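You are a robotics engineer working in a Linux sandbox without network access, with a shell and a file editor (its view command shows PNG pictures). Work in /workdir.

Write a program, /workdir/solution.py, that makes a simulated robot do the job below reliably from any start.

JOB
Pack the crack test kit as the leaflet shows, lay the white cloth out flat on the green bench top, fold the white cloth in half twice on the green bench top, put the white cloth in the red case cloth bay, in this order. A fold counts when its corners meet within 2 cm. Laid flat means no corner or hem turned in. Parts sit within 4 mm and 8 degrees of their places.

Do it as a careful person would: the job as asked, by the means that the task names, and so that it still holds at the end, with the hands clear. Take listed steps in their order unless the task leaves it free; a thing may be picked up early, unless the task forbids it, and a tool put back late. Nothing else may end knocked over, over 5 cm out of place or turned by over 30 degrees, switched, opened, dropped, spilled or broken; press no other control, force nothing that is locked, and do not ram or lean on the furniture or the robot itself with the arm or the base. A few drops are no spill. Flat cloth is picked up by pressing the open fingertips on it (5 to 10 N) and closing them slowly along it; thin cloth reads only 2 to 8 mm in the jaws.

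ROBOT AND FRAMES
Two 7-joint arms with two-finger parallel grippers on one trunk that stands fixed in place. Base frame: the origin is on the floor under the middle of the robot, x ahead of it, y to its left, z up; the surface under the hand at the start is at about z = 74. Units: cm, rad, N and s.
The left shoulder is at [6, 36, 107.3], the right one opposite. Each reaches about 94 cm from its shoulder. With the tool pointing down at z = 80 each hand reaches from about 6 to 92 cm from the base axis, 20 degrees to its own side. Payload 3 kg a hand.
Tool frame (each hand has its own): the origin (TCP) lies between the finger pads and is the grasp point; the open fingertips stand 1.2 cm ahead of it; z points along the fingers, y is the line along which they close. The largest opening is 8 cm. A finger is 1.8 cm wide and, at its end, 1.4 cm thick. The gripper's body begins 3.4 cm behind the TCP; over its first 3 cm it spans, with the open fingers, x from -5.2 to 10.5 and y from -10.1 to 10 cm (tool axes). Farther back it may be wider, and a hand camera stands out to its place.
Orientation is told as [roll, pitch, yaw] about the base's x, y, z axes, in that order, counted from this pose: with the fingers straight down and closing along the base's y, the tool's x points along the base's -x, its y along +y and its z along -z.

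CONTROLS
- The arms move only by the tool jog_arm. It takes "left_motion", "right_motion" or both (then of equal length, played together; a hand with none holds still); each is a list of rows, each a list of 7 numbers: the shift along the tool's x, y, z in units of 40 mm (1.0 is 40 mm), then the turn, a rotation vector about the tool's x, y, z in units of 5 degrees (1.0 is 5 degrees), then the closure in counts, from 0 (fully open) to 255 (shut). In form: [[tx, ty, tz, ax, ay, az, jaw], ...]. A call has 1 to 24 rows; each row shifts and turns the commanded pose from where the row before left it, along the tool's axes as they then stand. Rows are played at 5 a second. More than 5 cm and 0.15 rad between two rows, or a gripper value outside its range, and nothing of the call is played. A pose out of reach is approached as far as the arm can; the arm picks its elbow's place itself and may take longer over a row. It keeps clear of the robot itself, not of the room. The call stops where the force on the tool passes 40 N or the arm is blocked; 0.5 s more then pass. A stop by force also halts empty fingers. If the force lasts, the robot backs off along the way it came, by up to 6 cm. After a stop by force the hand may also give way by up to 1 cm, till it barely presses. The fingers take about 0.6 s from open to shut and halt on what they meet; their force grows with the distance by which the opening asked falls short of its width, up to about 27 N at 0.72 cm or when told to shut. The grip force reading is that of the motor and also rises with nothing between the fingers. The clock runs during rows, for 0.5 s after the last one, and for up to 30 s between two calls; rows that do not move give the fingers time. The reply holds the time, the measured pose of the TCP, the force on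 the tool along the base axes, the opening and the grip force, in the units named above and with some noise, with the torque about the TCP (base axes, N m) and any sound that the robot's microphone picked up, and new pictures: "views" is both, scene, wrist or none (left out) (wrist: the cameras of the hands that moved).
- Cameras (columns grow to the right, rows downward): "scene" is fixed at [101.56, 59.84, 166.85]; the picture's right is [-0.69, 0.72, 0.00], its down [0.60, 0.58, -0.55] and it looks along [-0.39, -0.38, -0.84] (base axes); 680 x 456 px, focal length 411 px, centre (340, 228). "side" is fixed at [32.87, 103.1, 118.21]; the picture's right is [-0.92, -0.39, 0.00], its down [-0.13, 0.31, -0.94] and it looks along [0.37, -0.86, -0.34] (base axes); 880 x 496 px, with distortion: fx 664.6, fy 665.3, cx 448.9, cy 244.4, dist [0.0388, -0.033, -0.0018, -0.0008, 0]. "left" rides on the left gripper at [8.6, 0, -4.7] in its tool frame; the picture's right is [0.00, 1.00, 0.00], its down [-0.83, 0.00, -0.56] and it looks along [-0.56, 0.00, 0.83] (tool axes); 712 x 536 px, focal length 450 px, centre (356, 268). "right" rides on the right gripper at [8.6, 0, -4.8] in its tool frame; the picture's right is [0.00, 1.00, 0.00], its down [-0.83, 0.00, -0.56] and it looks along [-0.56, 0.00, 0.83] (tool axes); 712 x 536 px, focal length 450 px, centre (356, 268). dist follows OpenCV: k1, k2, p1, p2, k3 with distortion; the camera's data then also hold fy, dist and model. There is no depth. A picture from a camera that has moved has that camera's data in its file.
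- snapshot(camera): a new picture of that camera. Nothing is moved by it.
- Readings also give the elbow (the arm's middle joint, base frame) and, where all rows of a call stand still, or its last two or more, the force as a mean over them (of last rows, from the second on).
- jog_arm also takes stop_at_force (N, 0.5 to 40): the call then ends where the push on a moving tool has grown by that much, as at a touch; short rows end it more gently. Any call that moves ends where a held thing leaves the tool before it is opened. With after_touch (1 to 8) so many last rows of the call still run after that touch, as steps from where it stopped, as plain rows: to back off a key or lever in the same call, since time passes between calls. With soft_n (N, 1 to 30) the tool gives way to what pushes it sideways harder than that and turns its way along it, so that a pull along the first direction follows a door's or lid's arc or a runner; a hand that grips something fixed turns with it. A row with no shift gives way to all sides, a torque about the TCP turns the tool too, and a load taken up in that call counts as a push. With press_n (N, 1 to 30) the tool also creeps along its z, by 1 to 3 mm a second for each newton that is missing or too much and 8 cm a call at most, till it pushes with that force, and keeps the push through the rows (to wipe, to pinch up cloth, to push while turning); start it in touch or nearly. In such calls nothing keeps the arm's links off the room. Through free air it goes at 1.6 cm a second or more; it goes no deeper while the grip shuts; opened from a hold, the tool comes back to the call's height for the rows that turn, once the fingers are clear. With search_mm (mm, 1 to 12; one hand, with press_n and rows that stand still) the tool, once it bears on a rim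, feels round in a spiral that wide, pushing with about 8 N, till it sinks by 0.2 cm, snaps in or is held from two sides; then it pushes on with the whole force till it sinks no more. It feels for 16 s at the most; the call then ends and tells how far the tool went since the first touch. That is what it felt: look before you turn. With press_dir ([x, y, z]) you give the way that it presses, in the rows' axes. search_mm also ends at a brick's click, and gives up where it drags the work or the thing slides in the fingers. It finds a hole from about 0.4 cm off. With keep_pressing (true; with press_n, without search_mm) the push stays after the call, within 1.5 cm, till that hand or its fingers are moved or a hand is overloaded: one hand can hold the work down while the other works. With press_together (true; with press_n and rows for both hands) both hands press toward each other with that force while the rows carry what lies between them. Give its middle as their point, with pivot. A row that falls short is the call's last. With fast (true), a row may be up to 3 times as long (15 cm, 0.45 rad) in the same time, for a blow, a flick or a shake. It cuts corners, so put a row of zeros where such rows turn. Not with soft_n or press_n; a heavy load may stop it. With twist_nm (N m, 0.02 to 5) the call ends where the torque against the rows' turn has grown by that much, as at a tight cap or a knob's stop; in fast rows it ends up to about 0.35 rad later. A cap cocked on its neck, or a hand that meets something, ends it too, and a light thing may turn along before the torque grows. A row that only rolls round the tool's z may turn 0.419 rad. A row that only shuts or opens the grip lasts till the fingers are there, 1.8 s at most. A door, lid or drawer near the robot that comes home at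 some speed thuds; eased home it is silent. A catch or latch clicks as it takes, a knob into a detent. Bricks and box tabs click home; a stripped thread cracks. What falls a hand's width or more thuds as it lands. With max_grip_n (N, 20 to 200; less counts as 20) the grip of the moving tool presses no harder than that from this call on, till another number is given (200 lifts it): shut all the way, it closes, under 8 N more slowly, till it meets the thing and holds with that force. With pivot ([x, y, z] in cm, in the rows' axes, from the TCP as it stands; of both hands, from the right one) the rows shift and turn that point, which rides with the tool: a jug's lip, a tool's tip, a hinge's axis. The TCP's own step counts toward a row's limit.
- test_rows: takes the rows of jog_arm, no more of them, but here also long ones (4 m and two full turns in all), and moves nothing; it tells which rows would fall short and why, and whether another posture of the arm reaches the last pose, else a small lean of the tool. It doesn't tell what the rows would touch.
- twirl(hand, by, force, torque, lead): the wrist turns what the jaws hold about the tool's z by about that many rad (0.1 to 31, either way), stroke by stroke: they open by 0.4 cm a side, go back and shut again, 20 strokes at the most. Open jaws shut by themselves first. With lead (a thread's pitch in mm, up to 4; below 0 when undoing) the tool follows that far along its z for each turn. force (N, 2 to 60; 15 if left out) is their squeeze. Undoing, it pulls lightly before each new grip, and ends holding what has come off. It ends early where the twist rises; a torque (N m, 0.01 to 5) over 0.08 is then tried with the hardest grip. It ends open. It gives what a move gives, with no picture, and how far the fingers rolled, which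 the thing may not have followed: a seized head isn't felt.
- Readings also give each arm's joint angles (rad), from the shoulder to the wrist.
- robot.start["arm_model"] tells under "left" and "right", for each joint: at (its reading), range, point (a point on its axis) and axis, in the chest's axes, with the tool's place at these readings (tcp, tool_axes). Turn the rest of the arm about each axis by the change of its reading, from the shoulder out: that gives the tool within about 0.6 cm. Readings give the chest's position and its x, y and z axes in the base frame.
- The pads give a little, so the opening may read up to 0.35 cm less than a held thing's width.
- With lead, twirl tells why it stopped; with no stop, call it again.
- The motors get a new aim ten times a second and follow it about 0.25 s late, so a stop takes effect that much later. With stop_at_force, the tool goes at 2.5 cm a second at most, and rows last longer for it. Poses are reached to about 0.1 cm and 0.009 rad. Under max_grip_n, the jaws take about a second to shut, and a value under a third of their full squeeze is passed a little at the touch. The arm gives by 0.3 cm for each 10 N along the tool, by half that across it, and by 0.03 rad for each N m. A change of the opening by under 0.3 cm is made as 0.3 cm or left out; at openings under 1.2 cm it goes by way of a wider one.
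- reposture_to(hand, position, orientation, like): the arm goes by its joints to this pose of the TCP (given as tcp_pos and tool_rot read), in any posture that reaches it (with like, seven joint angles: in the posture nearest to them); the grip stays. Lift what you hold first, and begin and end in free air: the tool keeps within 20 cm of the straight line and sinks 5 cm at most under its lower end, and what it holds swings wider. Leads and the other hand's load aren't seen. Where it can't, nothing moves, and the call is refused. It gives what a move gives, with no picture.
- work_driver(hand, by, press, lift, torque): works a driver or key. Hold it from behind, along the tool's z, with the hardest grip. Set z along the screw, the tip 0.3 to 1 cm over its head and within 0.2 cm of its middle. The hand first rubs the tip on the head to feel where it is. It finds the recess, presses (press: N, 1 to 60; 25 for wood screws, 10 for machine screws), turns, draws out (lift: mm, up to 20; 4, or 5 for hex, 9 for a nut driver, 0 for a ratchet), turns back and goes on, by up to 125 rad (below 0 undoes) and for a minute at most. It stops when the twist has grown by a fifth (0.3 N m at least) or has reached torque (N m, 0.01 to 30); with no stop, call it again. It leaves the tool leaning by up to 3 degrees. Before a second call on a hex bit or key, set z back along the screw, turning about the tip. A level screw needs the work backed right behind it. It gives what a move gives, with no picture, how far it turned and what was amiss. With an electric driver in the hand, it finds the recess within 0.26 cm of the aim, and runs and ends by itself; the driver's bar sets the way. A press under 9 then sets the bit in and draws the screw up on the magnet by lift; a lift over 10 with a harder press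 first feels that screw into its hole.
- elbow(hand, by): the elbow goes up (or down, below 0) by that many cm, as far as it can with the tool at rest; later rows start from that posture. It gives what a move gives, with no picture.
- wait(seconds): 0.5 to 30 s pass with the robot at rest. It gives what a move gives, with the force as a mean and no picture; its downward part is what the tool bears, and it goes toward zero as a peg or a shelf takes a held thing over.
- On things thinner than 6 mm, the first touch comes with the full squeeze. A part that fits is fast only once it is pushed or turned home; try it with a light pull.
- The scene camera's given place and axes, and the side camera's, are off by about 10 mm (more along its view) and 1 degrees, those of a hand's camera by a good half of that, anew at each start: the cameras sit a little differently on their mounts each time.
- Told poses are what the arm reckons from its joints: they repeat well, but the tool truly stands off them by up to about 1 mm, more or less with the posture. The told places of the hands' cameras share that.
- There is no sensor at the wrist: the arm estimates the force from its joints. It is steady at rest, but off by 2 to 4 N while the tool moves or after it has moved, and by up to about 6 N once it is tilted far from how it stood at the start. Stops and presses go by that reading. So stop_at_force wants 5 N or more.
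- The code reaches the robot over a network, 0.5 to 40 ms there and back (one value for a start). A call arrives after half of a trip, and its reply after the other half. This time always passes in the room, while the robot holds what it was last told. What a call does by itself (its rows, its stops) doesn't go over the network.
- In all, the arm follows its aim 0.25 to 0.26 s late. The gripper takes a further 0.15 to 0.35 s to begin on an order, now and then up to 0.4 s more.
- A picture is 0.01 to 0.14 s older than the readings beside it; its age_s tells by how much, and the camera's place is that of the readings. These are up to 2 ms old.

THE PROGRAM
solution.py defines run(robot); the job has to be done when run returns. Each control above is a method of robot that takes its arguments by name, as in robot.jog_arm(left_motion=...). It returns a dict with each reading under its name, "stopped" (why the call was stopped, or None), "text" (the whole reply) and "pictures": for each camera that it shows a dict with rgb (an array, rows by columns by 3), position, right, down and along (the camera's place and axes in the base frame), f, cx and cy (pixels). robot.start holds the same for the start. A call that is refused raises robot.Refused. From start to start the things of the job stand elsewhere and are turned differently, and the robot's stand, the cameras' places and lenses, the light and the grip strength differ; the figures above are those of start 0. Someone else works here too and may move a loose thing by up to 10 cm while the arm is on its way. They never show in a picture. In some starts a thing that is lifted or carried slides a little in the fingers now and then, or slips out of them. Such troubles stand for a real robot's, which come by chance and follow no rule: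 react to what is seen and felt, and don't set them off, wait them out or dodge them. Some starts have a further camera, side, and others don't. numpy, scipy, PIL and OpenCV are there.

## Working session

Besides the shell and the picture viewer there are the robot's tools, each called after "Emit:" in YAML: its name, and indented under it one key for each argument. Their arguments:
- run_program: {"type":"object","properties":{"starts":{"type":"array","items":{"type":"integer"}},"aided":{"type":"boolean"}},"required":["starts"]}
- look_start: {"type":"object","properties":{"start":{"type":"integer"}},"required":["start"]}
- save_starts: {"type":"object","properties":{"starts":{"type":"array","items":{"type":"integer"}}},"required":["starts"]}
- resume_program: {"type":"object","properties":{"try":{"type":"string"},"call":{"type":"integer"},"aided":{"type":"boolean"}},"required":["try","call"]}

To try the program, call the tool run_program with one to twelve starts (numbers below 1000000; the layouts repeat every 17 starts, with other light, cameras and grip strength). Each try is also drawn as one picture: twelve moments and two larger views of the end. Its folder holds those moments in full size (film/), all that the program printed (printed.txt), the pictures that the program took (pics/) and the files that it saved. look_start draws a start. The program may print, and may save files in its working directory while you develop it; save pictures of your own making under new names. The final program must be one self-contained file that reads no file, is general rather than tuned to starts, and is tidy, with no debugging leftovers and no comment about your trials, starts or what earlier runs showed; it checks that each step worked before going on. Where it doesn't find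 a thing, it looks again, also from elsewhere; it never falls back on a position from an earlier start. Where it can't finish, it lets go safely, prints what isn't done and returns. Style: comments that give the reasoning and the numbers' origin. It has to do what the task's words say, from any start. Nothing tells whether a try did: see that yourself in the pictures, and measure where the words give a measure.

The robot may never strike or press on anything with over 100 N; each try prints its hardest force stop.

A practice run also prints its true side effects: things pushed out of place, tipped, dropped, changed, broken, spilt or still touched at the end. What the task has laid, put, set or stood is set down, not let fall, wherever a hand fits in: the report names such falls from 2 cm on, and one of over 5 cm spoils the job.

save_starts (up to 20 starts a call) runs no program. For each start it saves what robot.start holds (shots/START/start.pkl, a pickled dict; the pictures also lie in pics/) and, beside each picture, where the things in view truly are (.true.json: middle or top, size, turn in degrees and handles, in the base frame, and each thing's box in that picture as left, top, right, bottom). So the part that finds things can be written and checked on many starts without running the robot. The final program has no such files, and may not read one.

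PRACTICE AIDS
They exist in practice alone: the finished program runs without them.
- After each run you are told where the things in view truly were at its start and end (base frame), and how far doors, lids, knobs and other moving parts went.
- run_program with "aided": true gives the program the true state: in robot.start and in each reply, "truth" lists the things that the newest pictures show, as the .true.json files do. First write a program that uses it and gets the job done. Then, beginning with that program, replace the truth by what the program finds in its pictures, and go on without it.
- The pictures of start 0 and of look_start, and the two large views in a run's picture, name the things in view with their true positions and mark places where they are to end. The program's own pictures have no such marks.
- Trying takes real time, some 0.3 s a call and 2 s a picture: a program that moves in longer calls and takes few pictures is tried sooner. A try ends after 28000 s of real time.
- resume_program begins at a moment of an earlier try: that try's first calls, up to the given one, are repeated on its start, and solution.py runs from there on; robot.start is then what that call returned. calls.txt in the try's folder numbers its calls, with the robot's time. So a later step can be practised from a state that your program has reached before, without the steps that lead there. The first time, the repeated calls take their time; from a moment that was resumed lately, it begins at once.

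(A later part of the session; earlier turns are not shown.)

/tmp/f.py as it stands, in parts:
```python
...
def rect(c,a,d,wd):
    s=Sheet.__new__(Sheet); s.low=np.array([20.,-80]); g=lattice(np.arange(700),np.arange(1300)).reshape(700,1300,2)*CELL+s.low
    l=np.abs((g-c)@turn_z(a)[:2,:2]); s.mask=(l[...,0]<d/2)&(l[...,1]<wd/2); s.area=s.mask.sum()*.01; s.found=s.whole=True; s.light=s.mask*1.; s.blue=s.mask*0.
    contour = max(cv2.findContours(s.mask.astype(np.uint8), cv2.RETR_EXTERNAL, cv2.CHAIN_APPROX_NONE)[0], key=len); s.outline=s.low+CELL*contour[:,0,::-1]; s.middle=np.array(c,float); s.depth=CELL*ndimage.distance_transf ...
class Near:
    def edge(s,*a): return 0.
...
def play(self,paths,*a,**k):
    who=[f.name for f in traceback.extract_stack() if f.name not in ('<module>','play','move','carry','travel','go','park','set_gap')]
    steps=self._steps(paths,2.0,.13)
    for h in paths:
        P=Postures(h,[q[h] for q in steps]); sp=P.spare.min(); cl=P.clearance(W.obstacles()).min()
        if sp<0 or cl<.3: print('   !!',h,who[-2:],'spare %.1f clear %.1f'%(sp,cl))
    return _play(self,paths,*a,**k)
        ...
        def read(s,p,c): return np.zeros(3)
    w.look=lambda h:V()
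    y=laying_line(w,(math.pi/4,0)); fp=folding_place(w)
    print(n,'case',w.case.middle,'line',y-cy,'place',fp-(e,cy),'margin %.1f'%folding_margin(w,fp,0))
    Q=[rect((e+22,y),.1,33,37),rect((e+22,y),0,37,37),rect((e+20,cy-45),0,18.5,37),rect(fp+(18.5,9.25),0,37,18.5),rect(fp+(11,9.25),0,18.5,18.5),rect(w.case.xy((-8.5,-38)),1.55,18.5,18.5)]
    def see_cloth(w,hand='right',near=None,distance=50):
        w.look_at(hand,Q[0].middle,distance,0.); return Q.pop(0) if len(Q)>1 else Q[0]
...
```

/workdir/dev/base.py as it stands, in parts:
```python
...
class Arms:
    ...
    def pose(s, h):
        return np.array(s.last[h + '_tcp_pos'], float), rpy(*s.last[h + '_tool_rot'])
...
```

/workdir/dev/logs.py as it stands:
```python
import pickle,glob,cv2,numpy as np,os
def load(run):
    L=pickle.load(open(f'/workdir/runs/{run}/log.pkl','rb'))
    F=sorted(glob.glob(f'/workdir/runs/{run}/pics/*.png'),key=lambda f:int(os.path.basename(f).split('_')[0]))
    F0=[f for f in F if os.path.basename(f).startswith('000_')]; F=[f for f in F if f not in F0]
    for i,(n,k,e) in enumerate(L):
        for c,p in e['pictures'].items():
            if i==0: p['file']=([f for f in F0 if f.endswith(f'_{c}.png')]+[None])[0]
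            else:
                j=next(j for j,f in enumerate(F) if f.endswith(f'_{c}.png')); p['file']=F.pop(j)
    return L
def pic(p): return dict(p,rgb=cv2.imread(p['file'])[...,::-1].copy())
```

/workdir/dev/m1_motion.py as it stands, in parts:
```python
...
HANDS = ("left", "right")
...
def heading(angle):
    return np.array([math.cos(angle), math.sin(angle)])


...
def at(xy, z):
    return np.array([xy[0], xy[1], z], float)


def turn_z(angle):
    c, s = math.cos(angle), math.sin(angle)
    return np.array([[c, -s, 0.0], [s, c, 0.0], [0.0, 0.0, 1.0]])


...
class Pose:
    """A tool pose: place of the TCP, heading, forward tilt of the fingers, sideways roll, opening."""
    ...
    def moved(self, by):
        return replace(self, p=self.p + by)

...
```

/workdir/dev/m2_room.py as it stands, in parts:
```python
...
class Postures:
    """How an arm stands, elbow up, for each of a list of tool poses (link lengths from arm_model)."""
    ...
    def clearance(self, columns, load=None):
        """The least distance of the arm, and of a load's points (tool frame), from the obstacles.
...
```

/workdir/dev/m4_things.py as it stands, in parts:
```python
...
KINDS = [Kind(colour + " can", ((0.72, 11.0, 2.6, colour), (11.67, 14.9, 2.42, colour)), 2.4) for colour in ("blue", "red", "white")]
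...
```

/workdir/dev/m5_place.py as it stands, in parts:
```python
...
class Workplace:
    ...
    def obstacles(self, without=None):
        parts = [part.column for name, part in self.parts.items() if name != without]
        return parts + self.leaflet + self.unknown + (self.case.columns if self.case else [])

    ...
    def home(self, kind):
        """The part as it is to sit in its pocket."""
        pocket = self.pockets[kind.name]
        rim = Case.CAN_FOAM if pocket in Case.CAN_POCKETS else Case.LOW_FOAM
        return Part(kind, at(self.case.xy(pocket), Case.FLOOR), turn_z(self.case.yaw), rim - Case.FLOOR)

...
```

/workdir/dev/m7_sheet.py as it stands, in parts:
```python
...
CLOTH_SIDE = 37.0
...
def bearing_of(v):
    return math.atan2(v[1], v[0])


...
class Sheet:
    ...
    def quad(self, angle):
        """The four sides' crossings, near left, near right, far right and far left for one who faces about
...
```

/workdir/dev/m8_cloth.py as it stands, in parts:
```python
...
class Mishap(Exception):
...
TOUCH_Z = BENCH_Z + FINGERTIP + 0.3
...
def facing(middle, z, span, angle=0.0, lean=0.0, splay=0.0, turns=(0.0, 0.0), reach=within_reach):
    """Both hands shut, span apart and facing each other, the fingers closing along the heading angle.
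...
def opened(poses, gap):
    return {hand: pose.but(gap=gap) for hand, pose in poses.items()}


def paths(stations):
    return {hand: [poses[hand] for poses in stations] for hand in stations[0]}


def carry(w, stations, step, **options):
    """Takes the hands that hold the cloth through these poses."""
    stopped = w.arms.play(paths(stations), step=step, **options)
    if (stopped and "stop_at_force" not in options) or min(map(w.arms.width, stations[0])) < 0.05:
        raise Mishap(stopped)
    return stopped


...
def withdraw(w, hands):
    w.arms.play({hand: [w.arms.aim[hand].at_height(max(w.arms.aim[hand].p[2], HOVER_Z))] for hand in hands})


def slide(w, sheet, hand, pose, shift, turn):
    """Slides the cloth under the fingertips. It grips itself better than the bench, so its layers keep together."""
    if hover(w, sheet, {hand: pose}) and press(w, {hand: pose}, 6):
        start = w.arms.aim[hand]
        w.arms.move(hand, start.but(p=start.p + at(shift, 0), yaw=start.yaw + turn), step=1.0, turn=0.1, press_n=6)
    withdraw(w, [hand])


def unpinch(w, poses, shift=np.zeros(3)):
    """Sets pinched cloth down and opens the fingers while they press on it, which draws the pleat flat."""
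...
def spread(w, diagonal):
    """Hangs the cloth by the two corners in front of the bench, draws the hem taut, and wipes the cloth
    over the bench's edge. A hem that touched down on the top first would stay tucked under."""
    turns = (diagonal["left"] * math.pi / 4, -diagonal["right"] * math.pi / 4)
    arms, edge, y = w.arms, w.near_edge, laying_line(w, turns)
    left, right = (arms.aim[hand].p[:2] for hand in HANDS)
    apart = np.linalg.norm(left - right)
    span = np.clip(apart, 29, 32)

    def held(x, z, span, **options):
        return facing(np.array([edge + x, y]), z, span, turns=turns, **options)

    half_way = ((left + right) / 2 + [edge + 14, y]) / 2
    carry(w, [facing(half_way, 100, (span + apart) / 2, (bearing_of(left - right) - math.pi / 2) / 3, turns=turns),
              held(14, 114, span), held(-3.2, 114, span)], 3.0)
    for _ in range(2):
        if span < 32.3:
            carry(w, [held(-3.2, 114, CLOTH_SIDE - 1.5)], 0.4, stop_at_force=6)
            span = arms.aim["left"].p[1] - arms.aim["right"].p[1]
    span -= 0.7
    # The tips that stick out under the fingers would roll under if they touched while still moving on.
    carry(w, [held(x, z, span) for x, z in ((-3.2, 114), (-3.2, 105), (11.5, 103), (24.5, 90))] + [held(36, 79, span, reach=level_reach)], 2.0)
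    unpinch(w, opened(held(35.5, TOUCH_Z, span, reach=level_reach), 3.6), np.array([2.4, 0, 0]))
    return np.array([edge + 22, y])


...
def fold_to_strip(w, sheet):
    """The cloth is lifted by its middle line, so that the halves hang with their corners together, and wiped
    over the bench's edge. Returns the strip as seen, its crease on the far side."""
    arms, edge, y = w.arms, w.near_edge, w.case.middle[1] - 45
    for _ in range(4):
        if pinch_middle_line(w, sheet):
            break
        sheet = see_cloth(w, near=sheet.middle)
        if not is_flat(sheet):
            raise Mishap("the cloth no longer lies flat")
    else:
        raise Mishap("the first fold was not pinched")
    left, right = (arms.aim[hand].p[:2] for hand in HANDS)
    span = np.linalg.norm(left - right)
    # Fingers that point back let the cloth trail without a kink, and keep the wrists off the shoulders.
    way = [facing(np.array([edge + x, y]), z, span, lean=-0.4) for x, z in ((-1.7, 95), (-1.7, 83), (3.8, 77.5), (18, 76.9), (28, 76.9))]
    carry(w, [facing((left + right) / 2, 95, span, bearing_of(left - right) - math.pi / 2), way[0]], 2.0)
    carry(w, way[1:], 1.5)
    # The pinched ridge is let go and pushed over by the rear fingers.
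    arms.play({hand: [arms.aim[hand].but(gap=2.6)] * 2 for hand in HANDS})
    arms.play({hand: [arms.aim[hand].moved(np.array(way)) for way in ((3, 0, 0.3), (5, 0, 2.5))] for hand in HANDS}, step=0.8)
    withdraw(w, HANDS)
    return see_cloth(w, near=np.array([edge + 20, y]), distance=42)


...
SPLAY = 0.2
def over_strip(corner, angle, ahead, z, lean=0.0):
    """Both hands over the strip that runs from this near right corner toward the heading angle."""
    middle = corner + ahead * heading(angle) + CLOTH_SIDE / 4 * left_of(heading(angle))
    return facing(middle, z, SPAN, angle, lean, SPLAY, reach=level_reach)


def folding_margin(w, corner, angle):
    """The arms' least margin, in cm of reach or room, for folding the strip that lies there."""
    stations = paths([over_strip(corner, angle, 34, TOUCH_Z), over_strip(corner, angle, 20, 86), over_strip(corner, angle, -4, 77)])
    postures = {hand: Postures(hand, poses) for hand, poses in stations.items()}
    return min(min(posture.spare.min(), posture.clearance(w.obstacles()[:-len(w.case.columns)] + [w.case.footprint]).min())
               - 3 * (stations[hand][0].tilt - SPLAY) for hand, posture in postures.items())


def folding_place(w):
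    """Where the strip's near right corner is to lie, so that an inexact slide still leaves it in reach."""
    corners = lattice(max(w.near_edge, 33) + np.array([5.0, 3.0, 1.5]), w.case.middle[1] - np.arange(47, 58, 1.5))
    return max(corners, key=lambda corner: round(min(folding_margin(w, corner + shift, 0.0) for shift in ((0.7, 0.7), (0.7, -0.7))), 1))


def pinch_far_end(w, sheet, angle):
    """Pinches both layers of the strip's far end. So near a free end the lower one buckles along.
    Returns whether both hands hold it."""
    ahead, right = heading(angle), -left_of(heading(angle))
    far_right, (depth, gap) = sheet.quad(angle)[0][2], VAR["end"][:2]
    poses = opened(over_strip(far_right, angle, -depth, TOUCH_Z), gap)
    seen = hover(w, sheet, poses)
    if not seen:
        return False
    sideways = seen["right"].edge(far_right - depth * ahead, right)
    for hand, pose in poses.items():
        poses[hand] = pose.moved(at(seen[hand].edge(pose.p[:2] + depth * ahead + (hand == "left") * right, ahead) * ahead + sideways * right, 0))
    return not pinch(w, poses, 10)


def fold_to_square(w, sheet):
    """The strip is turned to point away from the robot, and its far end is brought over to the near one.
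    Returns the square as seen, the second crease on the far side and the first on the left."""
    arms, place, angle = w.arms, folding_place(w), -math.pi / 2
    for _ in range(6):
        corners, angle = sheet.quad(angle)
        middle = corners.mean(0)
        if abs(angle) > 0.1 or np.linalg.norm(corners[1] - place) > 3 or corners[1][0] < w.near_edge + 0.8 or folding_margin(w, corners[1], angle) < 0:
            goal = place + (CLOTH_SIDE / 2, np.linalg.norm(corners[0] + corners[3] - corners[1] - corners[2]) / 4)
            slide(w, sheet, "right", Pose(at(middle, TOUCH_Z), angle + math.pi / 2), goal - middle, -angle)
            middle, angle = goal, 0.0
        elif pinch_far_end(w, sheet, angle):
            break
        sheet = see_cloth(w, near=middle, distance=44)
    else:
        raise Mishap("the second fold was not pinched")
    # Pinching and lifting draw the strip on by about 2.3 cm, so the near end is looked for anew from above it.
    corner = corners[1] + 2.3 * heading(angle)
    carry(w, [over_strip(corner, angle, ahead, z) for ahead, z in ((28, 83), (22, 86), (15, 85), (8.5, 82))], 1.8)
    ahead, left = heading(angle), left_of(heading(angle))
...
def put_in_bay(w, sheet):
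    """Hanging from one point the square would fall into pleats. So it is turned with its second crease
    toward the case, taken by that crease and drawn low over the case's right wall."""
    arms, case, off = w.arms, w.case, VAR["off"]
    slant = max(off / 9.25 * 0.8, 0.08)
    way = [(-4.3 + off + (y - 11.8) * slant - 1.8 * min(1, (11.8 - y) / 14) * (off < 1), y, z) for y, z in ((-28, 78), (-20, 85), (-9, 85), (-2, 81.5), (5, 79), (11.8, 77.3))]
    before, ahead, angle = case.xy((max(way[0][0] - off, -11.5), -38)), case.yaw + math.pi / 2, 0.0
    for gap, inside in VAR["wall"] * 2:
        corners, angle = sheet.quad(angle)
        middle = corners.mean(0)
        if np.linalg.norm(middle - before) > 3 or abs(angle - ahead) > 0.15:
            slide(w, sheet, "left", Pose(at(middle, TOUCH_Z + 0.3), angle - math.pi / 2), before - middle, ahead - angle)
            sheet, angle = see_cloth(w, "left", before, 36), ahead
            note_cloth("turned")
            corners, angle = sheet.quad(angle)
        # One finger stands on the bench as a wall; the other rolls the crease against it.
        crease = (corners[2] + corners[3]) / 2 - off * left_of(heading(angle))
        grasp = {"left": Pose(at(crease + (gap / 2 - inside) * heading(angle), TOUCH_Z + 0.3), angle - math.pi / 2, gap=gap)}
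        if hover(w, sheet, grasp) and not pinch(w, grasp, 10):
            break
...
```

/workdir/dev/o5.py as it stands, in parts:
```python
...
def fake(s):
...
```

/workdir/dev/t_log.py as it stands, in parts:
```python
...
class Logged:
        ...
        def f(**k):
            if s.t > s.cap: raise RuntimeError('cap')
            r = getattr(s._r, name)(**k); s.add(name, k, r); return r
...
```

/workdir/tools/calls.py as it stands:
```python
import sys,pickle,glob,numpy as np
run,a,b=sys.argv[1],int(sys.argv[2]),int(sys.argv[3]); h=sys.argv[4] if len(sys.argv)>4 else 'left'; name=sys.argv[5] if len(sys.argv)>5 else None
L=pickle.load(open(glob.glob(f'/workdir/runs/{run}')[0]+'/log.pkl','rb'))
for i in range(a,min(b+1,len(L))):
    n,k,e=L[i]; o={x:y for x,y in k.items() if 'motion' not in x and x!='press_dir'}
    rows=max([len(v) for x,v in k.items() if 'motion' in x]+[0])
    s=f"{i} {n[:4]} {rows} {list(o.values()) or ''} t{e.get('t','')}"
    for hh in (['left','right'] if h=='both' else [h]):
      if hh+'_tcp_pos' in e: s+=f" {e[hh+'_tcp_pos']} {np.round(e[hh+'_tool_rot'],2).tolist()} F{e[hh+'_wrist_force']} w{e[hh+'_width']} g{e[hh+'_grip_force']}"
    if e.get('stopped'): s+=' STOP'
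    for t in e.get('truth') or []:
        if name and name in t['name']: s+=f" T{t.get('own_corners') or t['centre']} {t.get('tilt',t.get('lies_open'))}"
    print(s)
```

```bash
cd /workdir; cat > /tmp/g.py <<'EOF'
__name__='x'
exec(open('/workdir/dev/o5.py').read())
for n in (2,8,14,11):
    w,T=fake(n); e,cy=w.near_edge,w.case.middle[1]
    for k in KINDS: w.parts[k.name]=w.home(k)
    print(n,w.case.middle,e, 'leaflet', w.leaflet[0].middle)
    for dx in (1.5,3,5):
      for dy in (-48,-51,-54,-57):
        corner=np.array([max(e,33)+dx,cy+dy])
        st=paths([over_strip(corner, 0, 34, TOUCH_Z), over_strip(corner, 0, 20, 86), over_strip(corner, 0, -4, 77)])
        s=''
        for h,P in st.items():
            Q=Postures(h,P); s+=' %s sp %s cl %s tilt %.2f'%(h[0],Q.spare.round(1),Q.clearance(w.obstacles()[:-len(w.case.columns)] + [w.case.footprint]).round(1),P[0].tilt)
        print(dx,dy,s)
EOF
python /tmp/g.py; python tools/calls.py 049_start2 146 152 both | cut -c1-260; cat dev/x1.py
```

```text
2 [55.5 30. ] 34.2 leaflet [86.1 32.7]
1.5 -48  l sp [3.7 2.4 2.7] cl [2.7 7.3 5.4] tilt 0.20 r sp [ 2.7  2.  -7.3] cl [ 3.9 14.4  4.8] tilt 0.20
1.5 -51  l sp [4.1 2.6 3.1] cl [ 3.9 10.   5.4] tilt 0.20 r sp [ 2.7  2.  -6.3] cl [ 3.9 14.4  4.2] tilt 0.20
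1.5 -54  l sp [4.1 2.8 3.5] cl [ 3.9 12.9  5.4] tilt 0.20 r sp [ 2.7  2.  -5.3] cl [ 3.9 14.4  3. ] tilt 0.20
1.5 -57  l sp [2.5 3.1 3.9] cl [ 3.9 14.4  5.4] tilt 0.20 r sp [ 2.7  2.1 -3.4] cl [ 3.9 14.4  0. ] tilt 0.20
3 -48  l sp [4.1 2.6 2.9] cl [2.2 7.1 5.4] tilt 0.20 r sp [ 3.1  2.2 -6.6] cl [ 3.9 14.4  4.8] tilt 0.20
3 -51  l sp [4.3 2.8 3.3] cl [3.9 9.9 5.4] tilt 0.20 r sp [ 3.   2.2 -6.1] cl [ 3.9 14.4  4.8] tilt 0.20
3 -54  l sp [2.9 3.1 3.7] cl [ 3.9 12.8  5.4] tilt 0.20 r sp [ 3.   2.2 -4.9] cl [ 3.9 14.4  3.6] tilt 0.20
3 -57  l sp [1.3 3.3 4.1] cl [ 3.9 14.4  5.4] tilt 0.20 r sp [ 3.   2.3 -3. ] cl [ 3.9 14.4  0. ] tilt 0.20
5 -48  l sp [4.  3.  3.2] cl [1.5 7.1 4.3] tilt 0.20 r sp [ 3.5  2.5 -5.3] cl [ 3.9 14.4  4.8] tilt 0.20
5 -51  l sp [2.6 3.2 3.6] cl [3.9 9.9 5.4] tilt 0.20 r sp [ 3.5  2.5 -5.1] cl [ 3.9 14.4  5.4] tilt 0.20
5 -54  l sp [1.2 3.4 3.9] cl [ 3.9 12.8  5.4] tilt 0.20 r sp [ 3.4  2.5 -4.6] cl [ 3.9 14.4  5.4] tilt 0.20
5 -57  l sp [0.8 3.7 4.4] cl [ 2.1 14.4  5.4] tilt 0.35 r sp [ 3.5  2.6 -3.4] cl [ 3.9 14.4  4.2] tilt 0.20
8 [65.5 35. ] 44.2 leaflet [95.5 32. ]
1.5 -48  l sp [ 0.8  3.8 -1.2] cl [1.5 7.3 5.4] tilt 0.35 r sp [ 2.5  3.5 -1.2] cl [ 3.9 14.4  5.4] tilt 0.20
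1.5 -51  l sp [0.7 4.  4. ] cl [-1.5 10.   5.4] tilt 0.65 r sp [ 3.2  3.5 -1.3] cl [ 3.9 14.4  5.4] tilt 0.20
1.5 -54  l sp [-0.2  4.2  4.3] cl [-1.5 12.9  5.4] tilt 0.65 r sp [ 3.9  3.5 -1.2] cl [ 3.9 14.4  5.4] tilt 0.20
1.5 -57  l sp [-1.2  4.5  4.6] cl [-1.5 14.4  5.4] tilt 0.65 r sp [ 4.4  3.5 -1.2] cl [ 3.9 14.4  5.4] tilt 0.20
3 -48  l sp [ 0.2  4.1 -1.1] cl [-2.7  7.1  5.4] tilt 0.65 r sp [ 1.1  3.8 -1.2] cl [ 3.9 14.4  5.4] tilt 0.20
3 -51  l sp [-0.5  4.3 -1. ] cl [-1.5  9.9  5.4] tilt 0.65 r sp [ 1.8  3.8 -1.2] cl [ 3.9 14.4  5.4] tilt 0.20
3 -54  l sp [-1.5  4.5  4.5] cl [-1.5 12.8  5.4] tilt 0.65 r sp [ 2.4  3.7 -1.1] cl [ 3.9 14.4  5.4] tilt 0.20
3 -57  l sp [-2.6  4.8  4.9] cl [-1.5 14.4  5.4] tilt 0.65 r sp [ 2.9  3.7 -1.1] cl [ 3.9 14.4  5.4] tilt 0.20
5 -48  l sp [-1.5  4.5 -0.9] cl [-2.5  7.1  4.3] tilt 0.65 r sp [-0.   4.2 -1. ] cl [-0.9 14.4  5.4] tilt 0.60
5 -51  l sp [-2.4  4.7 -0.7] cl [-1.5  9.9  5.4] tilt 0.65 r sp [ 0.4  4.1 -1. ] cl [-0.3 14.4  5.4] tilt 0.55
5 -54  l sp [-3.3  5.   4.9] cl [-1.5 12.8  5.4] tilt 0.65 r sp [ 0.7  4.1 -0.9] cl [ 2.7 14.4  5.4] tilt 0.30
5 -57  l sp [-4.4  5.3  5.2] cl [-1.5 14.4  5.4] tilt 0.65 r sp [ 1.   4.1 -0.9] cl [ 3.9 14.4  5.4] tilt 0.20
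14 [45.5 35. ] 24.2 leaflet [74.3 44.5]
1.5 -48  l sp [3.  2.  1.9] cl [3.3 7.5 3.9] tilt 0.20 r sp [2.6 1.8 1.7] cl [ 3.9 14.4  4.8] tilt 0.20
1.5 -51  l sp [3.2 2.1 2.2] cl [ 3.9 10.2  5.4] tilt 0.20 r sp [ 2.5  1.8 -8.2] cl [ 3.9 14.4  4.8] tilt 0.20
1.5 -54  l sp [3.5 2.3 2.6] cl [ 3.9 13.   5.4] tilt 0.20 r sp [ 2.4  1.8 -7.1] cl [ 3.9 14.4  4.2] tilt 0.20
1.5 -57  l sp [3.9 2.5 3.1] cl [ 3.9 14.4  5.4] tilt 0.20 r sp [ 2.4  1.8 -6.3] cl [ 3.9 14.4  3.6] tilt 0.20
3 -48  l sp [3.4 2.2 2.1] cl [3.9 7.9 3.9] tilt 0.20 r sp [ 2.9  2.  -7.8] cl [ 3.9 14.4  4.8] tilt 0.20
3 -51  l sp [3.6 2.3 2.5] cl [ 3.9 10.6  5.4] tilt 0.20 r sp [ 2.8  2.  -7.5] cl [ 3.9 14.4  4.8] tilt 0.20
3 -54  l sp [3.9 2.5 2.8] cl [ 3.9 13.4  5.4] tilt 0.20 r sp [ 2.8  2.  -7. ] cl [ 3.9 14.4  4.8] tilt 0.20
3 -57  l sp [4.3 2.7 3.2] cl [ 3.9 14.4  5.4] tilt 0.20 r sp [ 2.7  2.  -5.8] cl [ 3.9 14.4  3.6] tilt 0.20
5 -48  l sp [3.9 2.5 2.4] cl [3.4 7.9 3.9] tilt 0.20 r sp [ 3.4  2.3 -7.4] cl [ 3.9 14.4  5.4] tilt 0.20
5 -51  l sp [4.1 2.7 2.8] cl [ 3.9 10.9  5.4] tilt 0.20 r sp [ 3.3  2.3 -6.3] cl [ 3.9 14.4  4.8] tilt 0.20
5 -54  l sp [4.5 2.8 3.1] cl [ 3.9 13.8  5.4] tilt 0.20 r sp [ 3.2  2.3 -5.9] cl [ 3.9 14.4  4.8] tilt 0.20
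5 -57  l sp [3.2 3.  3.5] cl [ 3.9 14.4  5.4] tilt 0.20 r sp [ 3.2  2.3 -5.4] cl [ 3.9 14.4  4.8] tilt 0.20
11 [60.5 20. ] 39.2 leaflet [91.  25.3]
1.5 -48  l sp [0.5 4.1 4.7] cl [-3.6  7.3  5.4] tilt 0.65 r sp [ 3.8  2.8 -2.5] cl [ 3.9 14.4  5.4] tilt 0.20
1.5 -51  l sp [-0.8  4.5  5.1] cl [-2.8 10.   5.4] tilt 0.65 r sp [ 3.9  2.9 -1.6] cl [ 3.9 14.4  4.8] tilt 0.20
1.5 -54  l sp [-2.3  6.5  5.6] cl [-1.5 12.9  5.4] tilt 0.65 r sp [ 4.   3.  -0.6] cl [ 3.9 14.4  4.2] tilt 0.20
1.5 -57  l sp [-3.9  4.4  6.1] cl [-1.5 14.4  5.4] tilt 0.65 r sp [4.1 3.2 0.1] cl [ 3.9 14.4  4.2] tilt 0.20
3 -48  l sp [-0.6  4.4  4.9] cl [-2.9  7.1  5.4] tilt 0.65 r sp [ 4.2  3.  -1.3] cl [ 3.9 14.4  5.4] tilt 0.20
3 -51  l sp [-2.1  4.8  5.3] cl [-1.7  9.9  5.4] tilt 0.65 r sp [ 4.3  3.1 -1.1] cl [ 3.9 14.4  5.4] tilt 0.20
3 -54  l sp [-3.6  5.4  5.8] cl [-1.5 12.8  5.4] tilt 0.65 r sp [ 4.3  3.2 -1. ] cl [ 3.9 14.4  5.4] tilt 0.20
3 -57  l sp [-5.2  3.4  6.3] cl [-1.5 14.4  5.4] tilt 0.65 r sp [ 4.4  3.4 -0.9] cl [ 3.9 14.4  5.4] tilt 0.20
5 -48  l sp [-2.4  4.8  5.2] cl [-4.2  7.1  4.3] tilt 0.65 r sp [ 4.8  3.3 -1.1] cl [ 3.9 14.4  5.4] tilt 0.20
5 -51  l sp [-3.8  5.3  5.6] cl [-1.9  9.9  5.4] tilt 0.65 r sp [ 4.8  3.4 -1. ] cl [ 3.9 14.4  5.4] tilt 0.20
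5 -54  l sp [-5.2  3.8  6. ] cl [-1.5 12.8  5.4] tilt 0.65 r sp [ 4.9  3.5 -0.9] cl [ 3.9 14.4  5.4] tilt 0.20
5 -57  l sp [-6.8  1.9  6.5] cl [-1.5 14.4  5.4] tilt 0.65 r sp [ 5.   3.6 -0.8] cl [ 3.9 14.4  5.4] tilt 0.20
@logged
def run(robot):
    w = bare(robot, 55.5, 30); A = w.arms
    c = truth(A, 'right'); x0, y0 = c[0, :2]
    touch(w, {'right': Pose(at((x0 + 2.5, y0 + 1.5), TOUCH_Z + .3), math.pi / 2, gap=0.0)}, 5); say(A, 'pat', 'right')
    withdraw(w, ['right']); c = say(A, 'patted', 'right')
    mid = np.array([x0 + 9, y0 + 8.5]); before = w.case.xy((-7.5, -38))
    drag(w, 'left', Pose(at(mid, TOUCH_Z + .3), -math.pi / 2), before - mid, math.pi / 2)
    sh = see_cloth(w, 'left', before, 36); c = say(A, 'turned', 'left'); q, angle = sh.quad(math.pi / 2); print(q, angle)
    crease = (q[2] + q[3]) / 2 - 0.5 * left_of(heading(angle)); gap, inside = 4.2, 3.4
    P = {'left': Pose(at(crease + (gap / 2 - inside) * heading(angle), TOUCH_Z + .3), angle - math.pi / 2, gap=gap)}
    touch(w, P, 10); say(A, 'touch', 'left'); shut(w, ['left'], 10); say(A, 'shut', 'left')
    for x, y, z in [(-7.5, -28, 78), (-7.5, -20, 85), (-7.5, -9, 85), (-7.2, -2, 81.5), (-6, 5, 79), (-3.8, 11.6, 77.3)]:
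        A.move('left', Pose(at(w.case.xy((x, y)), z), 0.0, gap=0.0), step=1.2); robot.snapshot(camera='side'); say(A, 'at %s' % y, 'left')
    A.set_gap('left', 2.6); withdraw(w, ['left']); see_in_bay(w); say(A, 'done')
```

```bash
cd /workdir; python - <<'EOF'
import sys; sys.path.insert(0,'dev')
from logs import load
import numpy as np
L=load('052_start2')
for i,(n,k,e) in enumerate(L):
    if 'right_tcp_pos' in e:
        print(i,n[:4],e['t'],e['left_tcp_pos'],np.round(e['left_tool_rot'],2),'|',e['right_tcp_pos'],np.round(e['right_tool_rot'],2),np.round(e['right_joint angles'],1),e.get('stopped'), 'short' in e['text'] or 'reach' in e['text'])
EOF
```

```text
0 star 283.5 [74.83, -2.86, 78.89] [ 0.04 -0.03 -1.59] | [74.52, -17.99, 78.94] [-0.    0.    1.55] [ 0.1  0.9  0.2  1.5 -0.2  0.8 -1.2] None False
2 jog_ 285.8 [64.24, -2.87, 85.95] [ 0.   -0.1  -1.57] | [64.36, -18.09, 86.04] [-0.   -0.1   1.57] [-0.1  0.5  0.4  2.  -0.1  0.6 -1.2] None False
3 jog_ 290.1 [46.89, -2.79, 77.56] [ 0.5  -0.09 -1.62] | [46.96, -18.05, 77.7] [-0.5  -0.09  1.62] [-0.5  0.5  0.7  2.5 -2.3  0.4  0.8] None False
4 jog_ 295.8 [46.88, -2.79, 77.56] [ 0.5  -0.09 -1.62] | [46.96, -18.05, 77.7] [-0.5  -0.09  1.62] [-0.5  0.5  0.7  2.5 -2.3  0.4  0.8] None False
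6 jog_ 297.1 [47.22, -2.76, 77.89] [ 0.25 -0.09 -1.6 ] | [47.38, -18.08, 77.96] [-0.25 -0.1   1.6 ] [-0.4  0.5  0.5  2.5 -1.7  0.2  0.1] None False
7 jog_ 298.3 [47.26, -2.77, 77.42] [ 0.   -0.09 -1.57] | [47.32, -18.07, 76.72] [ 0.   -0.1   1.58] [-0.5  0.6  0.7  2.5 -1.   0.4 -0.5] None False
10 jog_ 300.2 [43.27, -2.78, 77.4] [ 0.   -0.1  -1.57] | [43.31, -18.07, 76.73] [-0.   -0.1   1.58] [-0.5  0.5  0.7  2.6 -1.1  0.3 -0.4] None False
13 jog_ 301.8 [40.3, -2.75, 77.41] [ 0.   -0.1  -1.57] | [40.34, -18.12, 76.72] [-0.   -0.1   1.58] [-0.5  0.5  0.7  2.6 -1.1  0.2 -0.3] None False
16 jog_ 303.7 [36.3, -2.76, 77.44] [ 0.   -0.1  -1.57] | [36.31, -18.07, 76.75] [-0.   -0.1   1.58] [-0.4  0.4  0.6  2.7 -1.3  0.1 -0.2] None False
19 jog_ 305.3 [36.21, -2.73, 87.88] [ 0.   -0.1  -1.57] | [36.28, -18.07, 87.99] [ 0.   -0.1   1.57] [-1.5  0.5  1.8  2.9 -0.8  0.5 -0.6] None False
20 jog_ 309.4 [36.03, 52.06, 109.91] [-0. -0. -0.] | [36.31, -18.02, 88.0] [ 0.   -0.1   1.57] [-1.5  0.5  1.8  2.9 -0.8  0.5 -0.6] None False
21 jog_ 312.5 [36.04, 52.06, 110.02] [ 0. -0. -0.] | [36.08, -52.08, 109.99] [ 0.  0. -0.] [-2.5  1.1  2.3  2.6 -0.7  1.5  0.2] None False
22 repo 317.2 [36.04, 52.07, 110.02] [ 0. -0. -0.] | [36.01, -52.01, 109.96] [ 0.  0. -0.] [-0.7 -0.7  0.2  2.6  0.1  1.2 -0.6] None False
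23 jog_ 320.6 [36.02, 52.08, 110.03] [ 0. -0. -0.] | [55.77, -10.52, 99.19] [-0.   0.6 -0. ] [-0.2  0.6  0.7  1.6 -0.1  1.6  0.6] None False
```

```bash
cd /workdir; python - <<'EOF'
import re
s=open('dev/m8_cloth.py').read()
a=s.index('def folding_margin'); b=s.index('def pinch_far_end')
s=s[:a]+'''def folding_margin(w, corner, angle):
    """The least margin, in cm, for folding the strip that lies there: the arms' reach and room, and the bench's edge."""
    stations = paths([over_strip(corner, angle, ahead, z) for ahead, z in ((34, TOUCH_Z), (20, 86), (-3, 77))])
    margins = [corner[0] - CLOTH_SIDE / 2 * max(math.sin(angle), 0) - w.near_edge]
    for hand, poses in stations.items():
        postures = Postures(hand, poses)
        margins += [*postures.spare[:2], postures.elbow_spare[2] - 4, *postures.clearance(w.obstacles())]
    return min(margins) - 3 * (max(poses[0].tilt for poses in stations.values()) - SPLAY)


def folding_place(w):
    """Where the strip's near right corner is to lie, and its heading. Where the left arm is too short for
    a strip that points straight ahead, it points to the left."""
    options = [(np.array([w.near_edge + x, w.case.middle[1] - y]), angle) for angle in (0.0, 0.25, 0.5)
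               for x in np.arange(2 + 18 * angle, 17, 2.0) for y in np.arange(47, 56, 2.0) + 28 * angle]
    return max(options, key=lambda option: min(folding_margin(w, *option), 2.2) - option[1])


'''+s[b:]
open('dev/m8_cloth.py','w').write(s)
EOF
cat > /tmp/g.py <<'EOF'
__name__='x'
exec(open('/workdir/dev/o5.py').read())
print(Postures('right',[Pose(np.array([36.3,-18.07,76.7]),1.57,.1)]).elbow_spare)
for n in (0,1,2,3,5,8,10,11,14,15,16):
    w,T=fake(n); e,cy=w.near_edge,w.case.middle[1]
    for k in KINDS: w.parts[k.name]=w.home(k)
    t=time.time(); corner,a=folding_place(w)
    st=paths([over_strip(corner, a, 34, TOUCH_Z), over_strip(corner, a, 20, 86), over_strip(corner, a, -3, 77)])
    s=''
    for h,P in st.items():
        Q=Postures(h,P); s+=' %s sp %s el %.1f cl %s tilt %.2f'%(h[0],Q.spare.round(1),Q.elbow_spare[2],Q.clearance(w.obstacles()).round(1),P[0].tilt)
    print(n,w.case.middle,corner,a,'%.1f %.1fs'%(folding_margin(w,corner,a),time.time()-t),s)
EOF
python /tmp/g.py
```

```text
[0.46]
0 [60.5 35. ] [ 47.7 -25. ] 0.25 2.0 1.8s  l sp [2.2 7.9 4.6] el 19.2 cl [ 3.6 14.4  5.4] tilt 0.20 r sp [ 2.   4.4 -0.4] el 7.6 cl [ 3.9 14.4  5.4] tilt 0.20
1 [55.5 25. ] [ 47.2 -38. ] 0.5 2.3 1.5s  l sp [6.  8.  6.5] el 14.9 cl [ 2.3 14.4  5.4] tilt 0.20 r sp [5.8 4.7 0.3] el 6.4 cl [ 3.9 14.4  5.4] tilt 0.20
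2 [55.5 30. ] [ 46.7 -26. ] 0.25 2.1 2.1s  l sp [2.7 7.9 4.6] el 19.4 cl [ 2.1 10.4  5.4] tilt 0.20 r sp [ 3.1  4.2 -0.5] el 6.6 cl [ 3.9 14.4  5.4] tilt 0.20
3 [50.5 20. ] [ 44.2 -49. ] 0.5 1.7 2.5s  l sp [1.9 6.8 6.1] el 6.1 cl [ 3.9 14.4  5.4] tilt 0.20 r sp [5.  4.5 5.7] el 5.7 cl [ 3.9 14.4  5.4] tilt 0.20
5 [55.5 35. ] [ 46.7 -27. ] 0.25 2.2 2.3s  l sp [2.2 7.9 4.7] el 20.2 cl [ 3.5 14.4  5.4] tilt 0.20 r sp [ 3.3  4.2 -0.4] el 6.4 cl [ 3.9 14.4  5.4] tilt 0.20
8 [65.5 35. ] [ 46.2 -12. ] 0.0 0.2 2.4s  l sp [ 0.7  3.9 -1.1] el 12.1 cl [0.7 6.3 4.7] tilt 0.35 r sp [ 1.7  3.7 -1.2] el 10.7 cl [ 3.9 14.4  5.4] tilt 0.20
10 [50.5 25. ] [ 45.7 -29. ] 0.25 1.3 2.1s  l sp [2.2 7.9 4.9] el 21.2 cl [2.7 9.4 5.4] tilt 0.20 r sp [ 4.7  4.  -0.5] el 5.3 cl [ 3.9 14.4  5.4] tilt 0.20
11 [60.5 20. ] [ 50.2 -41. ] 0.5 1.7 1.9s  l sp [2.  8.  7.5] el 10.9 cl [ 1.7 13.7  5.4] tilt 0.20 r sp [3.4 5.2 0.9] el 9.5 cl [ 3.9 14.4  5.4] tilt 0.20
14 [45.5 35. ] [ 40.2 -12. ] 0.0 0.6 2.3s  l sp [ 4.4  2.8 -2.2] el 7.8 cl [1.7 6.9 2.9] tilt 0.20 r sp [ 4.   2.7 -4.5] el 4.6 cl [ 3.9 14.4  5.4] tilt 0.20
15 [55.5 40. ] [ 44.7 -20. ] 0.25 2.6 1.9s  l sp [3.4 7.9 3.5] el 13.7 cl [ 3.  14.2  5.4] tilt 0.20 r sp [ 3.5  3.9 -0.7] el 6.6 cl [ 3.9 14.4  5.4] tilt 0.20
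16 [60.5 30. ] [ 50.2 -35. ] 0.5 2.1 2.1s  l sp [5.1 8.  6.2] el 16.0 cl [ 3.9 14.4  5.4] tilt 0.20 r sp [2.4 5.1 0.6] el 9.0 cl [ 3.9 14.4  5.4] tilt 0.20
```

```bash
cd /workdir; python - <<'EOF'
s=open('dev/m8_cloth.py').read()
s=s.replace("postures.elbow_spare[2] - 4,","postures.elbow_spare[2] - 1,")
a=s.index('    arms, place, angle = w.arms, folding_place(w)'); b=s.index('        elif pinch_far_end')
s=s[:a]+'''    arms, (place, wanted), angle = w.arms, folding_place(w), -math.pi / 2
    for _ in range(6):
        corners, angle = sheet.quad(angle)
        middle = corners.mean(0)
        if abs(angle - wanted) > 0.12 or np.linalg.norm(corners[1] - place) > 3 or folding_margin(w, corners[1], angle) < min(0.3, folding_margin(w, place, wanted) - 0.7):
            goal = place + turn_z(wanted)[:2, :2] @ (CLOTH_SIDE / 2, np.linalg.norm(corners[0] + corners[3] - corners[1] - corners[2]) / 4)
            slide(w, sheet, "right", Pose(at(middle, TOUCH_Z), angle + math.pi / 2), goal - middle, wanted - angle)
            middle, angle = goal, wanted
'''+s[b:]
open('dev/m8_cloth.py','w').write(s)
s=open('/tmp/f.py').read()
s=s.replace("fp=folding_place(w)","fp,fa=folding_place(w); R=turn_z(fa)[:2,:2]").replace("folding_margin(w,fp,0)","folding_margin(w,fp,fa),fa").replace("rect(fp+(18.5,9.25),0,37,18.5),rect(fp+(11,9.25),0,18.5,18.5)","rect(fp+R@(18.5,9.25),fa,37,18.5),rect(fp+R@(11,9.25),fa,18.5,18.5)")
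open('/tmp/f.py','w').write(s)
EOF
python /tmp/g.py;  python /tmp/f.py "(2,8,14,11,3,15)" 2>&1 | tail -80
```

```text
[0.46]
0 [60.5 35. ] [ 41.2 -14. ] 0.0 2.0 2.3s  l sp [3.8 3.1 3.2] el 9.4 cl [2.7 8.1 5.4] tilt 0.20 r sp [ 4.2  2.8 -4. ] el 4.4 cl [ 3.9 14.4  5.4] tilt 0.20
1 [55.5 25. ] [ 47.2 -38. ] 0.5 2.3 2.3s  l sp [6.  8.  6.5] el 14.9 cl [ 2.3 14.4  5.4] tilt 0.20 r sp [5.8 4.7 0.3] el 6.4 cl [ 3.9 14.4  5.4] tilt 0.20
2 [55.5 30. ] [ 44.7 -28. ] 0.25 3.0 2.5s  l sp [3.5 7.9 4.6] el 19.8 cl [ 3.  12.2  5.4] tilt 0.20 r sp [ 5.4  3.9 -0.6] el 4.7 cl [ 3.9 14.4  5.4] tilt 0.20
3 [50.5 20. ] [ 42.2 -47. ] 0.5 2.2 2.5s  l sp [4.6 8.  8. ] el 8.7 cl [ 3.9 14.4  5.4] tilt 0.20 r sp [4.5 4.2 3.2] el 3.2 cl [ 3.9 14.4  5.4] tilt 0.20
5 [55.5 35. ] [ 40.2 -18. ] 0.0 2.5 2.4s  l sp [3.1 3.1 3.5] el 11.5 cl [ 2.5 11.8  5.4] tilt 0.20 r sp [ 3.8  2.6 -3.3] el 3.8 cl [ 3.9 14.4  5.4] tilt 0.20
8 [65.5 35. ] [ 46.2 -12. ] 0.0 0.2 2.4s  l sp [ 0.7  3.9 -1.1] el 12.1 cl [0.7 6.3 4.7] tilt 0.35 r sp [ 1.7  3.7 -1.2] el 10.7 cl [ 3.9 14.4  5.4] tilt 0.20
10 [50.5 25. ] [ 43.7 -31. ] 0.25 2.5 2.3s  l sp [2.9 7.9 5. ] el 21.7 cl [ 2.8 10.8  5.4] tilt 0.20 r sp [ 5.   3.8 -0.6] el 3.5 cl [ 3.9 14.4  5.4] tilt 0.20
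11 [60.5 20. ] [ 50.2 -41. ] 0.5 1.7 2.3s  l sp [2.  8.  7.5] el 10.9 cl [ 1.7 13.7  5.4] tilt 0.20 r sp [3.4 5.2 0.9] el 9.5 cl [ 3.9 14.4  5.4] tilt 0.20
14 [45.5 35. ] [ 40.2 -14. ] 0.0 2.6 2.3s  l sp [4.6 2.9 3.1] el 8.7 cl [2.9 8.9 4.9] tilt 0.20 r sp [ 3.9  2.6 -4.9] el 3.6 cl [ 3.9 14.4  5.4] tilt 0.20
15 [55.5 40. ] [ 40.2 -15. ] 0.0 2.1 2.3s  l sp [4.3 3.  3.2] el 9.4 cl [ 2.1 13.8  5.4] tilt 0.20 r sp [ 3.9  2.6 -5.1] el 3.1 cl [ 3.9 14.4  5.4] tilt 0.20
16 [60.5 30. ] [ 41.2 -19. ] 0.0 1.8 2.3s  l sp [1.8 3.4 3.8] el 12.8 cl [3.  8.1 5.4] tilt 0.20 r sp [ 4.   2.7 -2.2] el 4.2 cl [ 3.9 14.4  5.4] tilt 0.20
   !! left ['fold_to_square'] spare -1.1 clear 2.4
   !! right ['fold_to_square'] spare -8.5 clear 2.4
   !! right ['fold_to_square', 'withdraw'] spare -0.4 clear 7.0
   !! left ['see_cloth', 'look_at'] spare -1.3 clear 14.9
   !! left ['put_in_bay'] spare 5.8 clear 0.1
  rows 714.0
8 case [65.5 35. ] line -53.0 place [  2. -47.] margin 0.2 0.0
   !! left ['spread', 'unpinch'] spare -1.1 clear 2.1
   !! left ['unpinch', 'withdraw'] spare -0.7 clear 2.5
   !! left ['fold_to_strip'] spare -3.0 clear 0.9
   !! right ['fold_to_strip'] spare -0.6 clear 2.2
   !! left ['fold_to_strip', 'withdraw'] spare -2.9 clear 1.0
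   !! right ['fold_to_strip', 'withdraw'] spare -0.5 clear 6.2
   !! left ['see_cloth', 'look_at'] spare -2.8 clear 3.1
   !! right ['see_cloth', 'look_at'] spare -0.4 clear 13.1
  note near end [ 48.6 -11.9] 4.545651992516773e-09 {'left': -0.0, 'right': -0.0}
   !! left ['fold_to_square'] spare -1.0 clear 1.4
   !! right ['fold_to_square'] spare -1.6 clear 1.4
   !! left ['fold_to_square'] spare -1.0 clear 1.4
   !! right ['fold_to_square'] spare -1.6 clear 1.4
   !! left ['fold_to_square'] spare -1.1 clear 2.4
   !! right ['fold_to_square'] spare -1.2 clear 2.4
   !! left ['fold_to_square', 'withdraw'] spare -0.8 clear 5.4
   !! right ['fold_to_square', 'withdraw'] spare -1.0 clear 7.0
   !! left ['see_cloth', 'look_at'] spare -0.5 clear 12.5
   !! left ['put_in_bay'] spare 7.8 clear 0.1
  rows 709.0
14 case [45.5 35. ] line -43.0 place [ 16. -49.] margin 2.6 0.0
  note near end [ 42.6 -13.9] -2.172849360979984e-09 {'left': -0.0, 'right': -0.0}
   !! left ['fold_to_square'] spare -11.2 clear 1.4
   !! right ['fold_to_square'] spare -2.9 clear 1.4
   !! left ['fold_to_square'] spare -11.2 clear 1.4
   !! right ['fold_to_square'] spare -2.9 clear 1.4
   !! left ['fold_to_square'] spare -1.3 clear 2.4
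   !! right ['fold_to_square'] spare -5.4 clear 2.4
   !! right ['fold_to_square', 'withdraw'] spare -2.7 clear 7.0
   !! left ['see_cloth', 'look_at'] spare -3.0 clear 10.6
   !! left ['put_in_bay'] spare -1.1 clear 1.4
   !! left ['put_in_bay'] spare 4.3 clear 0.1
  rows 698.0
11 case [60.5 20. ] line -52.0 place [ 11. -61.] margin 1.7 0.5
   !! left ['spread', 'unpinch'] spare -1.1 clear 1.1
   !! left ['unpinch', 'withdraw'] spare -0.7 clear 1.8
   !! left ['fold_to_strip'] spare -2.8 clear 1.6
   !! left ['fold_to_strip', 'withdraw'] spare -2.7 clear 5.0
   !! left ['see_cloth', 'look_at'] spare -2.5 clear 3.2
  note near end [ 52.24 -39.84] 0.49999252170940867 {'left': -0.0, 'right': -0.0}
   !! right ['fold_to_square'] spare -2.9 clear 1.4
   !! right ['fold_to_square'] spare -2.9 clear 1.4
   !! right ['fold_to_square'] spare -1.1 clear 2.4
   !! left ['slide', 'hover'] spare -0.5 clear 14.4
   !! left ['slide', 'press'] spare -0.9 clear 7.6
   !! left ['slide', 'press'] spare -1.2 clear 5.8
   !! left ['slide', 'press'] spare -1.2 clear 5.8
   !! left ['put_in_bay'] spare 6.7 clear 0.1
  rows 737.0
3 case [50.5 20. ] line -43.0 place [ 13. -67.] margin 2.2 0.5
  note near end [ 44.24 -45.84] 0.49999252294680446 {'left': -0.0, 'right': -0.0}
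   !! right ['fold_to_square'] spare -4.5 clear 1.4
   !! right ['fold_to_square'] spare -4.5 clear 1.4
   !! right ['fold_to_square'] spare -2.9 clear 2.4
   !! left ['see_cloth', 'look_at'] spare -1.2 clear 16.0
   !! left ['slide', 'hover'] spare -0.9 clear 12.5
   !! left ['slide', 'press'] spare -1.4 clear 7.6
   !! left ['slide', 'press'] spare -1.6 clear 5.8
   !! left ['slide', 'press'] spare -1.6 clear 5.8
   !! left ['put_in_bay'] spare 4.9 clear 0.1
  rows 737.0
15 case [55.5 40. ] line -52.0 place [  6. -55.] margin 2.1 0.0
  note near end [ 42.6 -14.9] -2.0208999868697294e-09 {'left': -0.0, 'right': -0.0}
   !! left ['fold_to_square'] spare -11.1 clear 1.4
   !! right ['fold_to_square'] spare -3.0 clear 1.4
   !! left ['fold_to_square'] spare -11.1 clear 1.4
   !! right ['fold_to_square'] spare -3.0 clear 1.4
   !! left ['fold_to_square'] spare -1.2 clear 2.4
   !! right ['fold_to_square'] spare -5.6 clear 2.4
   !! right ['fold_to_square', 'withdraw'] spare -2.9 clear 7.0
   !! left ['see_cloth', 'look_at'] spare -2.9 clear 15.0
   !! left ['put_in_bay'] spare 6.2 clear 0.1
  rows 700.0
```

```bash
cd /workdir; python - <<'EOF'
s=open('dev/m8_cloth.py').read()
old=s[s.index("    carry(w, [held(x, z, span) for x, z in ((-3.2, 114), (-3.2, 105)"):s.index("    return np.array([edge + 22, y])")]
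new='''    last = opened(held(38, TOUCH_Z, span, reach=level_reach), 3.6)
    carry(w, [held(x, z, span) for x, z in ((-3.2, 114), (-3.2, 105), (11.5, 103), (24.5, 90))] + [opened(shifted(last, (-2, 0, 3.5)), 0.0)], 2.0)
    unpinch(w, shifted(last, (-2.4, 0, 0)), np.array([2.4, 0, 0]))
'''
s=s.replace(old,new)
s=s.replace('''def paths(stations):''','''def shifted(poses, by):
    return {hand: pose.moved(np.array(by)) for hand, pose in poses.items()}


def paths(stations):''')
old=s[s.index("    way = [facing(np.array([edge + x, y]), z, span, lean=-0.4)"):s.index("    withdraw(w, HANDS)\n    return see_cloth(w, near=np.array([edge + 20, y])")]
new='''    end = min(28.0, 70.0 - edge)
    way = [facing(np.array([edge + x, y]), z, span, lean=-0.4)
           for x, z in ((-1.7, 95), (-1.7, 83), (3.8, 77.5), (18, 76.9), (end, 76.9), (end + 3, 77.2), (end + 5, 79.4))]
    carry(w, [facing((left + right) / 2, 95, span, bearing_of(left - right) - math.pi / 2), way[0]], 2.0)
    carry(w, way[1:5], 1.5)
    # The pinched ridge is let go and pushed over by the rear fingers.
    arms.play(paths([opened(poses, 2.6) for poses in (way[4], way[4], way[5], way[6])]), step=0.8)
'''
s=s.replace(old,new)
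s=s.replace('''slide(w, sheet, "left", Pose(at(middle, TOUCH_Z + 0.3), angle - math.pi / 2), before - middle, ahead - angle)''','''slide(w, sheet, "right", Pose(at(middle, TOUCH_Z + 0.3), angle), before - middle, ahead - angle)''')
s=s.replace("(y - 11.8) * slant - 1.8 * min(1, (11.8 - y) / 14)","(y - 11.6) * slant - 1.8 * min(1, (11.6 - y) / 14)").replace("(11.8, 77.3))]","(11.6, 77.3))]")
open('dev/m8_cloth.py','w').write(s)
EOF
grep -n "shifted" dev/m[0-9]*.py;  python /tmp/f.py "(8,11,3)" 2>&1 | grep -v fold_to_square | tail -40
```

```text
dev/m6_pack.py:182:        shifted = np.linalg.norm(seen.foot - held.foot) > 0.9
dev/m6_pack.py:183:        if shifted:
dev/m6_pack.py:185:        if stopped or shifted:
dev/m8_cloth.py:63:def shifted(poses, by):
dev/m8_cloth.py:298:    carry(w, [held(x, z, span) for x, z in ((-3.2, 114), (-3.2, 105), (11.5, 103), (24.5, 90))] + [opened(shifted(last, (-2, 0, 3.5)), 0.0)], 2.0)
dev/m8_cloth.py:299:    unpinch(w, shifted(last, (-2.4, 0, 0)), np.array([2.4, 0, 0]))
8 case [65.5 35. ] line -53.0 place [  2. -47.] margin 0.2 0.0
  note near end [ 48.6 -11.9] 4.545651992516773e-09 {'left': -0.0, 'right': -0.0}
   !! left ['see_cloth', 'look_at'] spare -0.5 clear 12.5
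  rows 708.0
11 case [60.5 20. ] line -52.0 place [ 11. -61.] margin 1.7 0.5
   !! left ['spread', 'unpinch'] spare -1.2 clear 1.1
   !! left ['unpinch', 'withdraw'] spare -0.8 clear 1.8
  note near end [ 52.24 -39.84] 0.49999252170940867 {'left': -0.0, 'right': -0.0}
  rows 738.0
3 case [50.5 20. ] line -43.0 place [ 13. -67.] margin 2.2 0.5
  note near end [ 44.24 -45.84] 0.49999252294680446 {'left': -0.0, 'right': -0.0}
   !! left ['see_cloth', 'look_at'] spare -1.2 clear 16.0
   !! right ['see_cloth', 'look_at'] spare -1.6 clear 17.4
  rows 737.0
```

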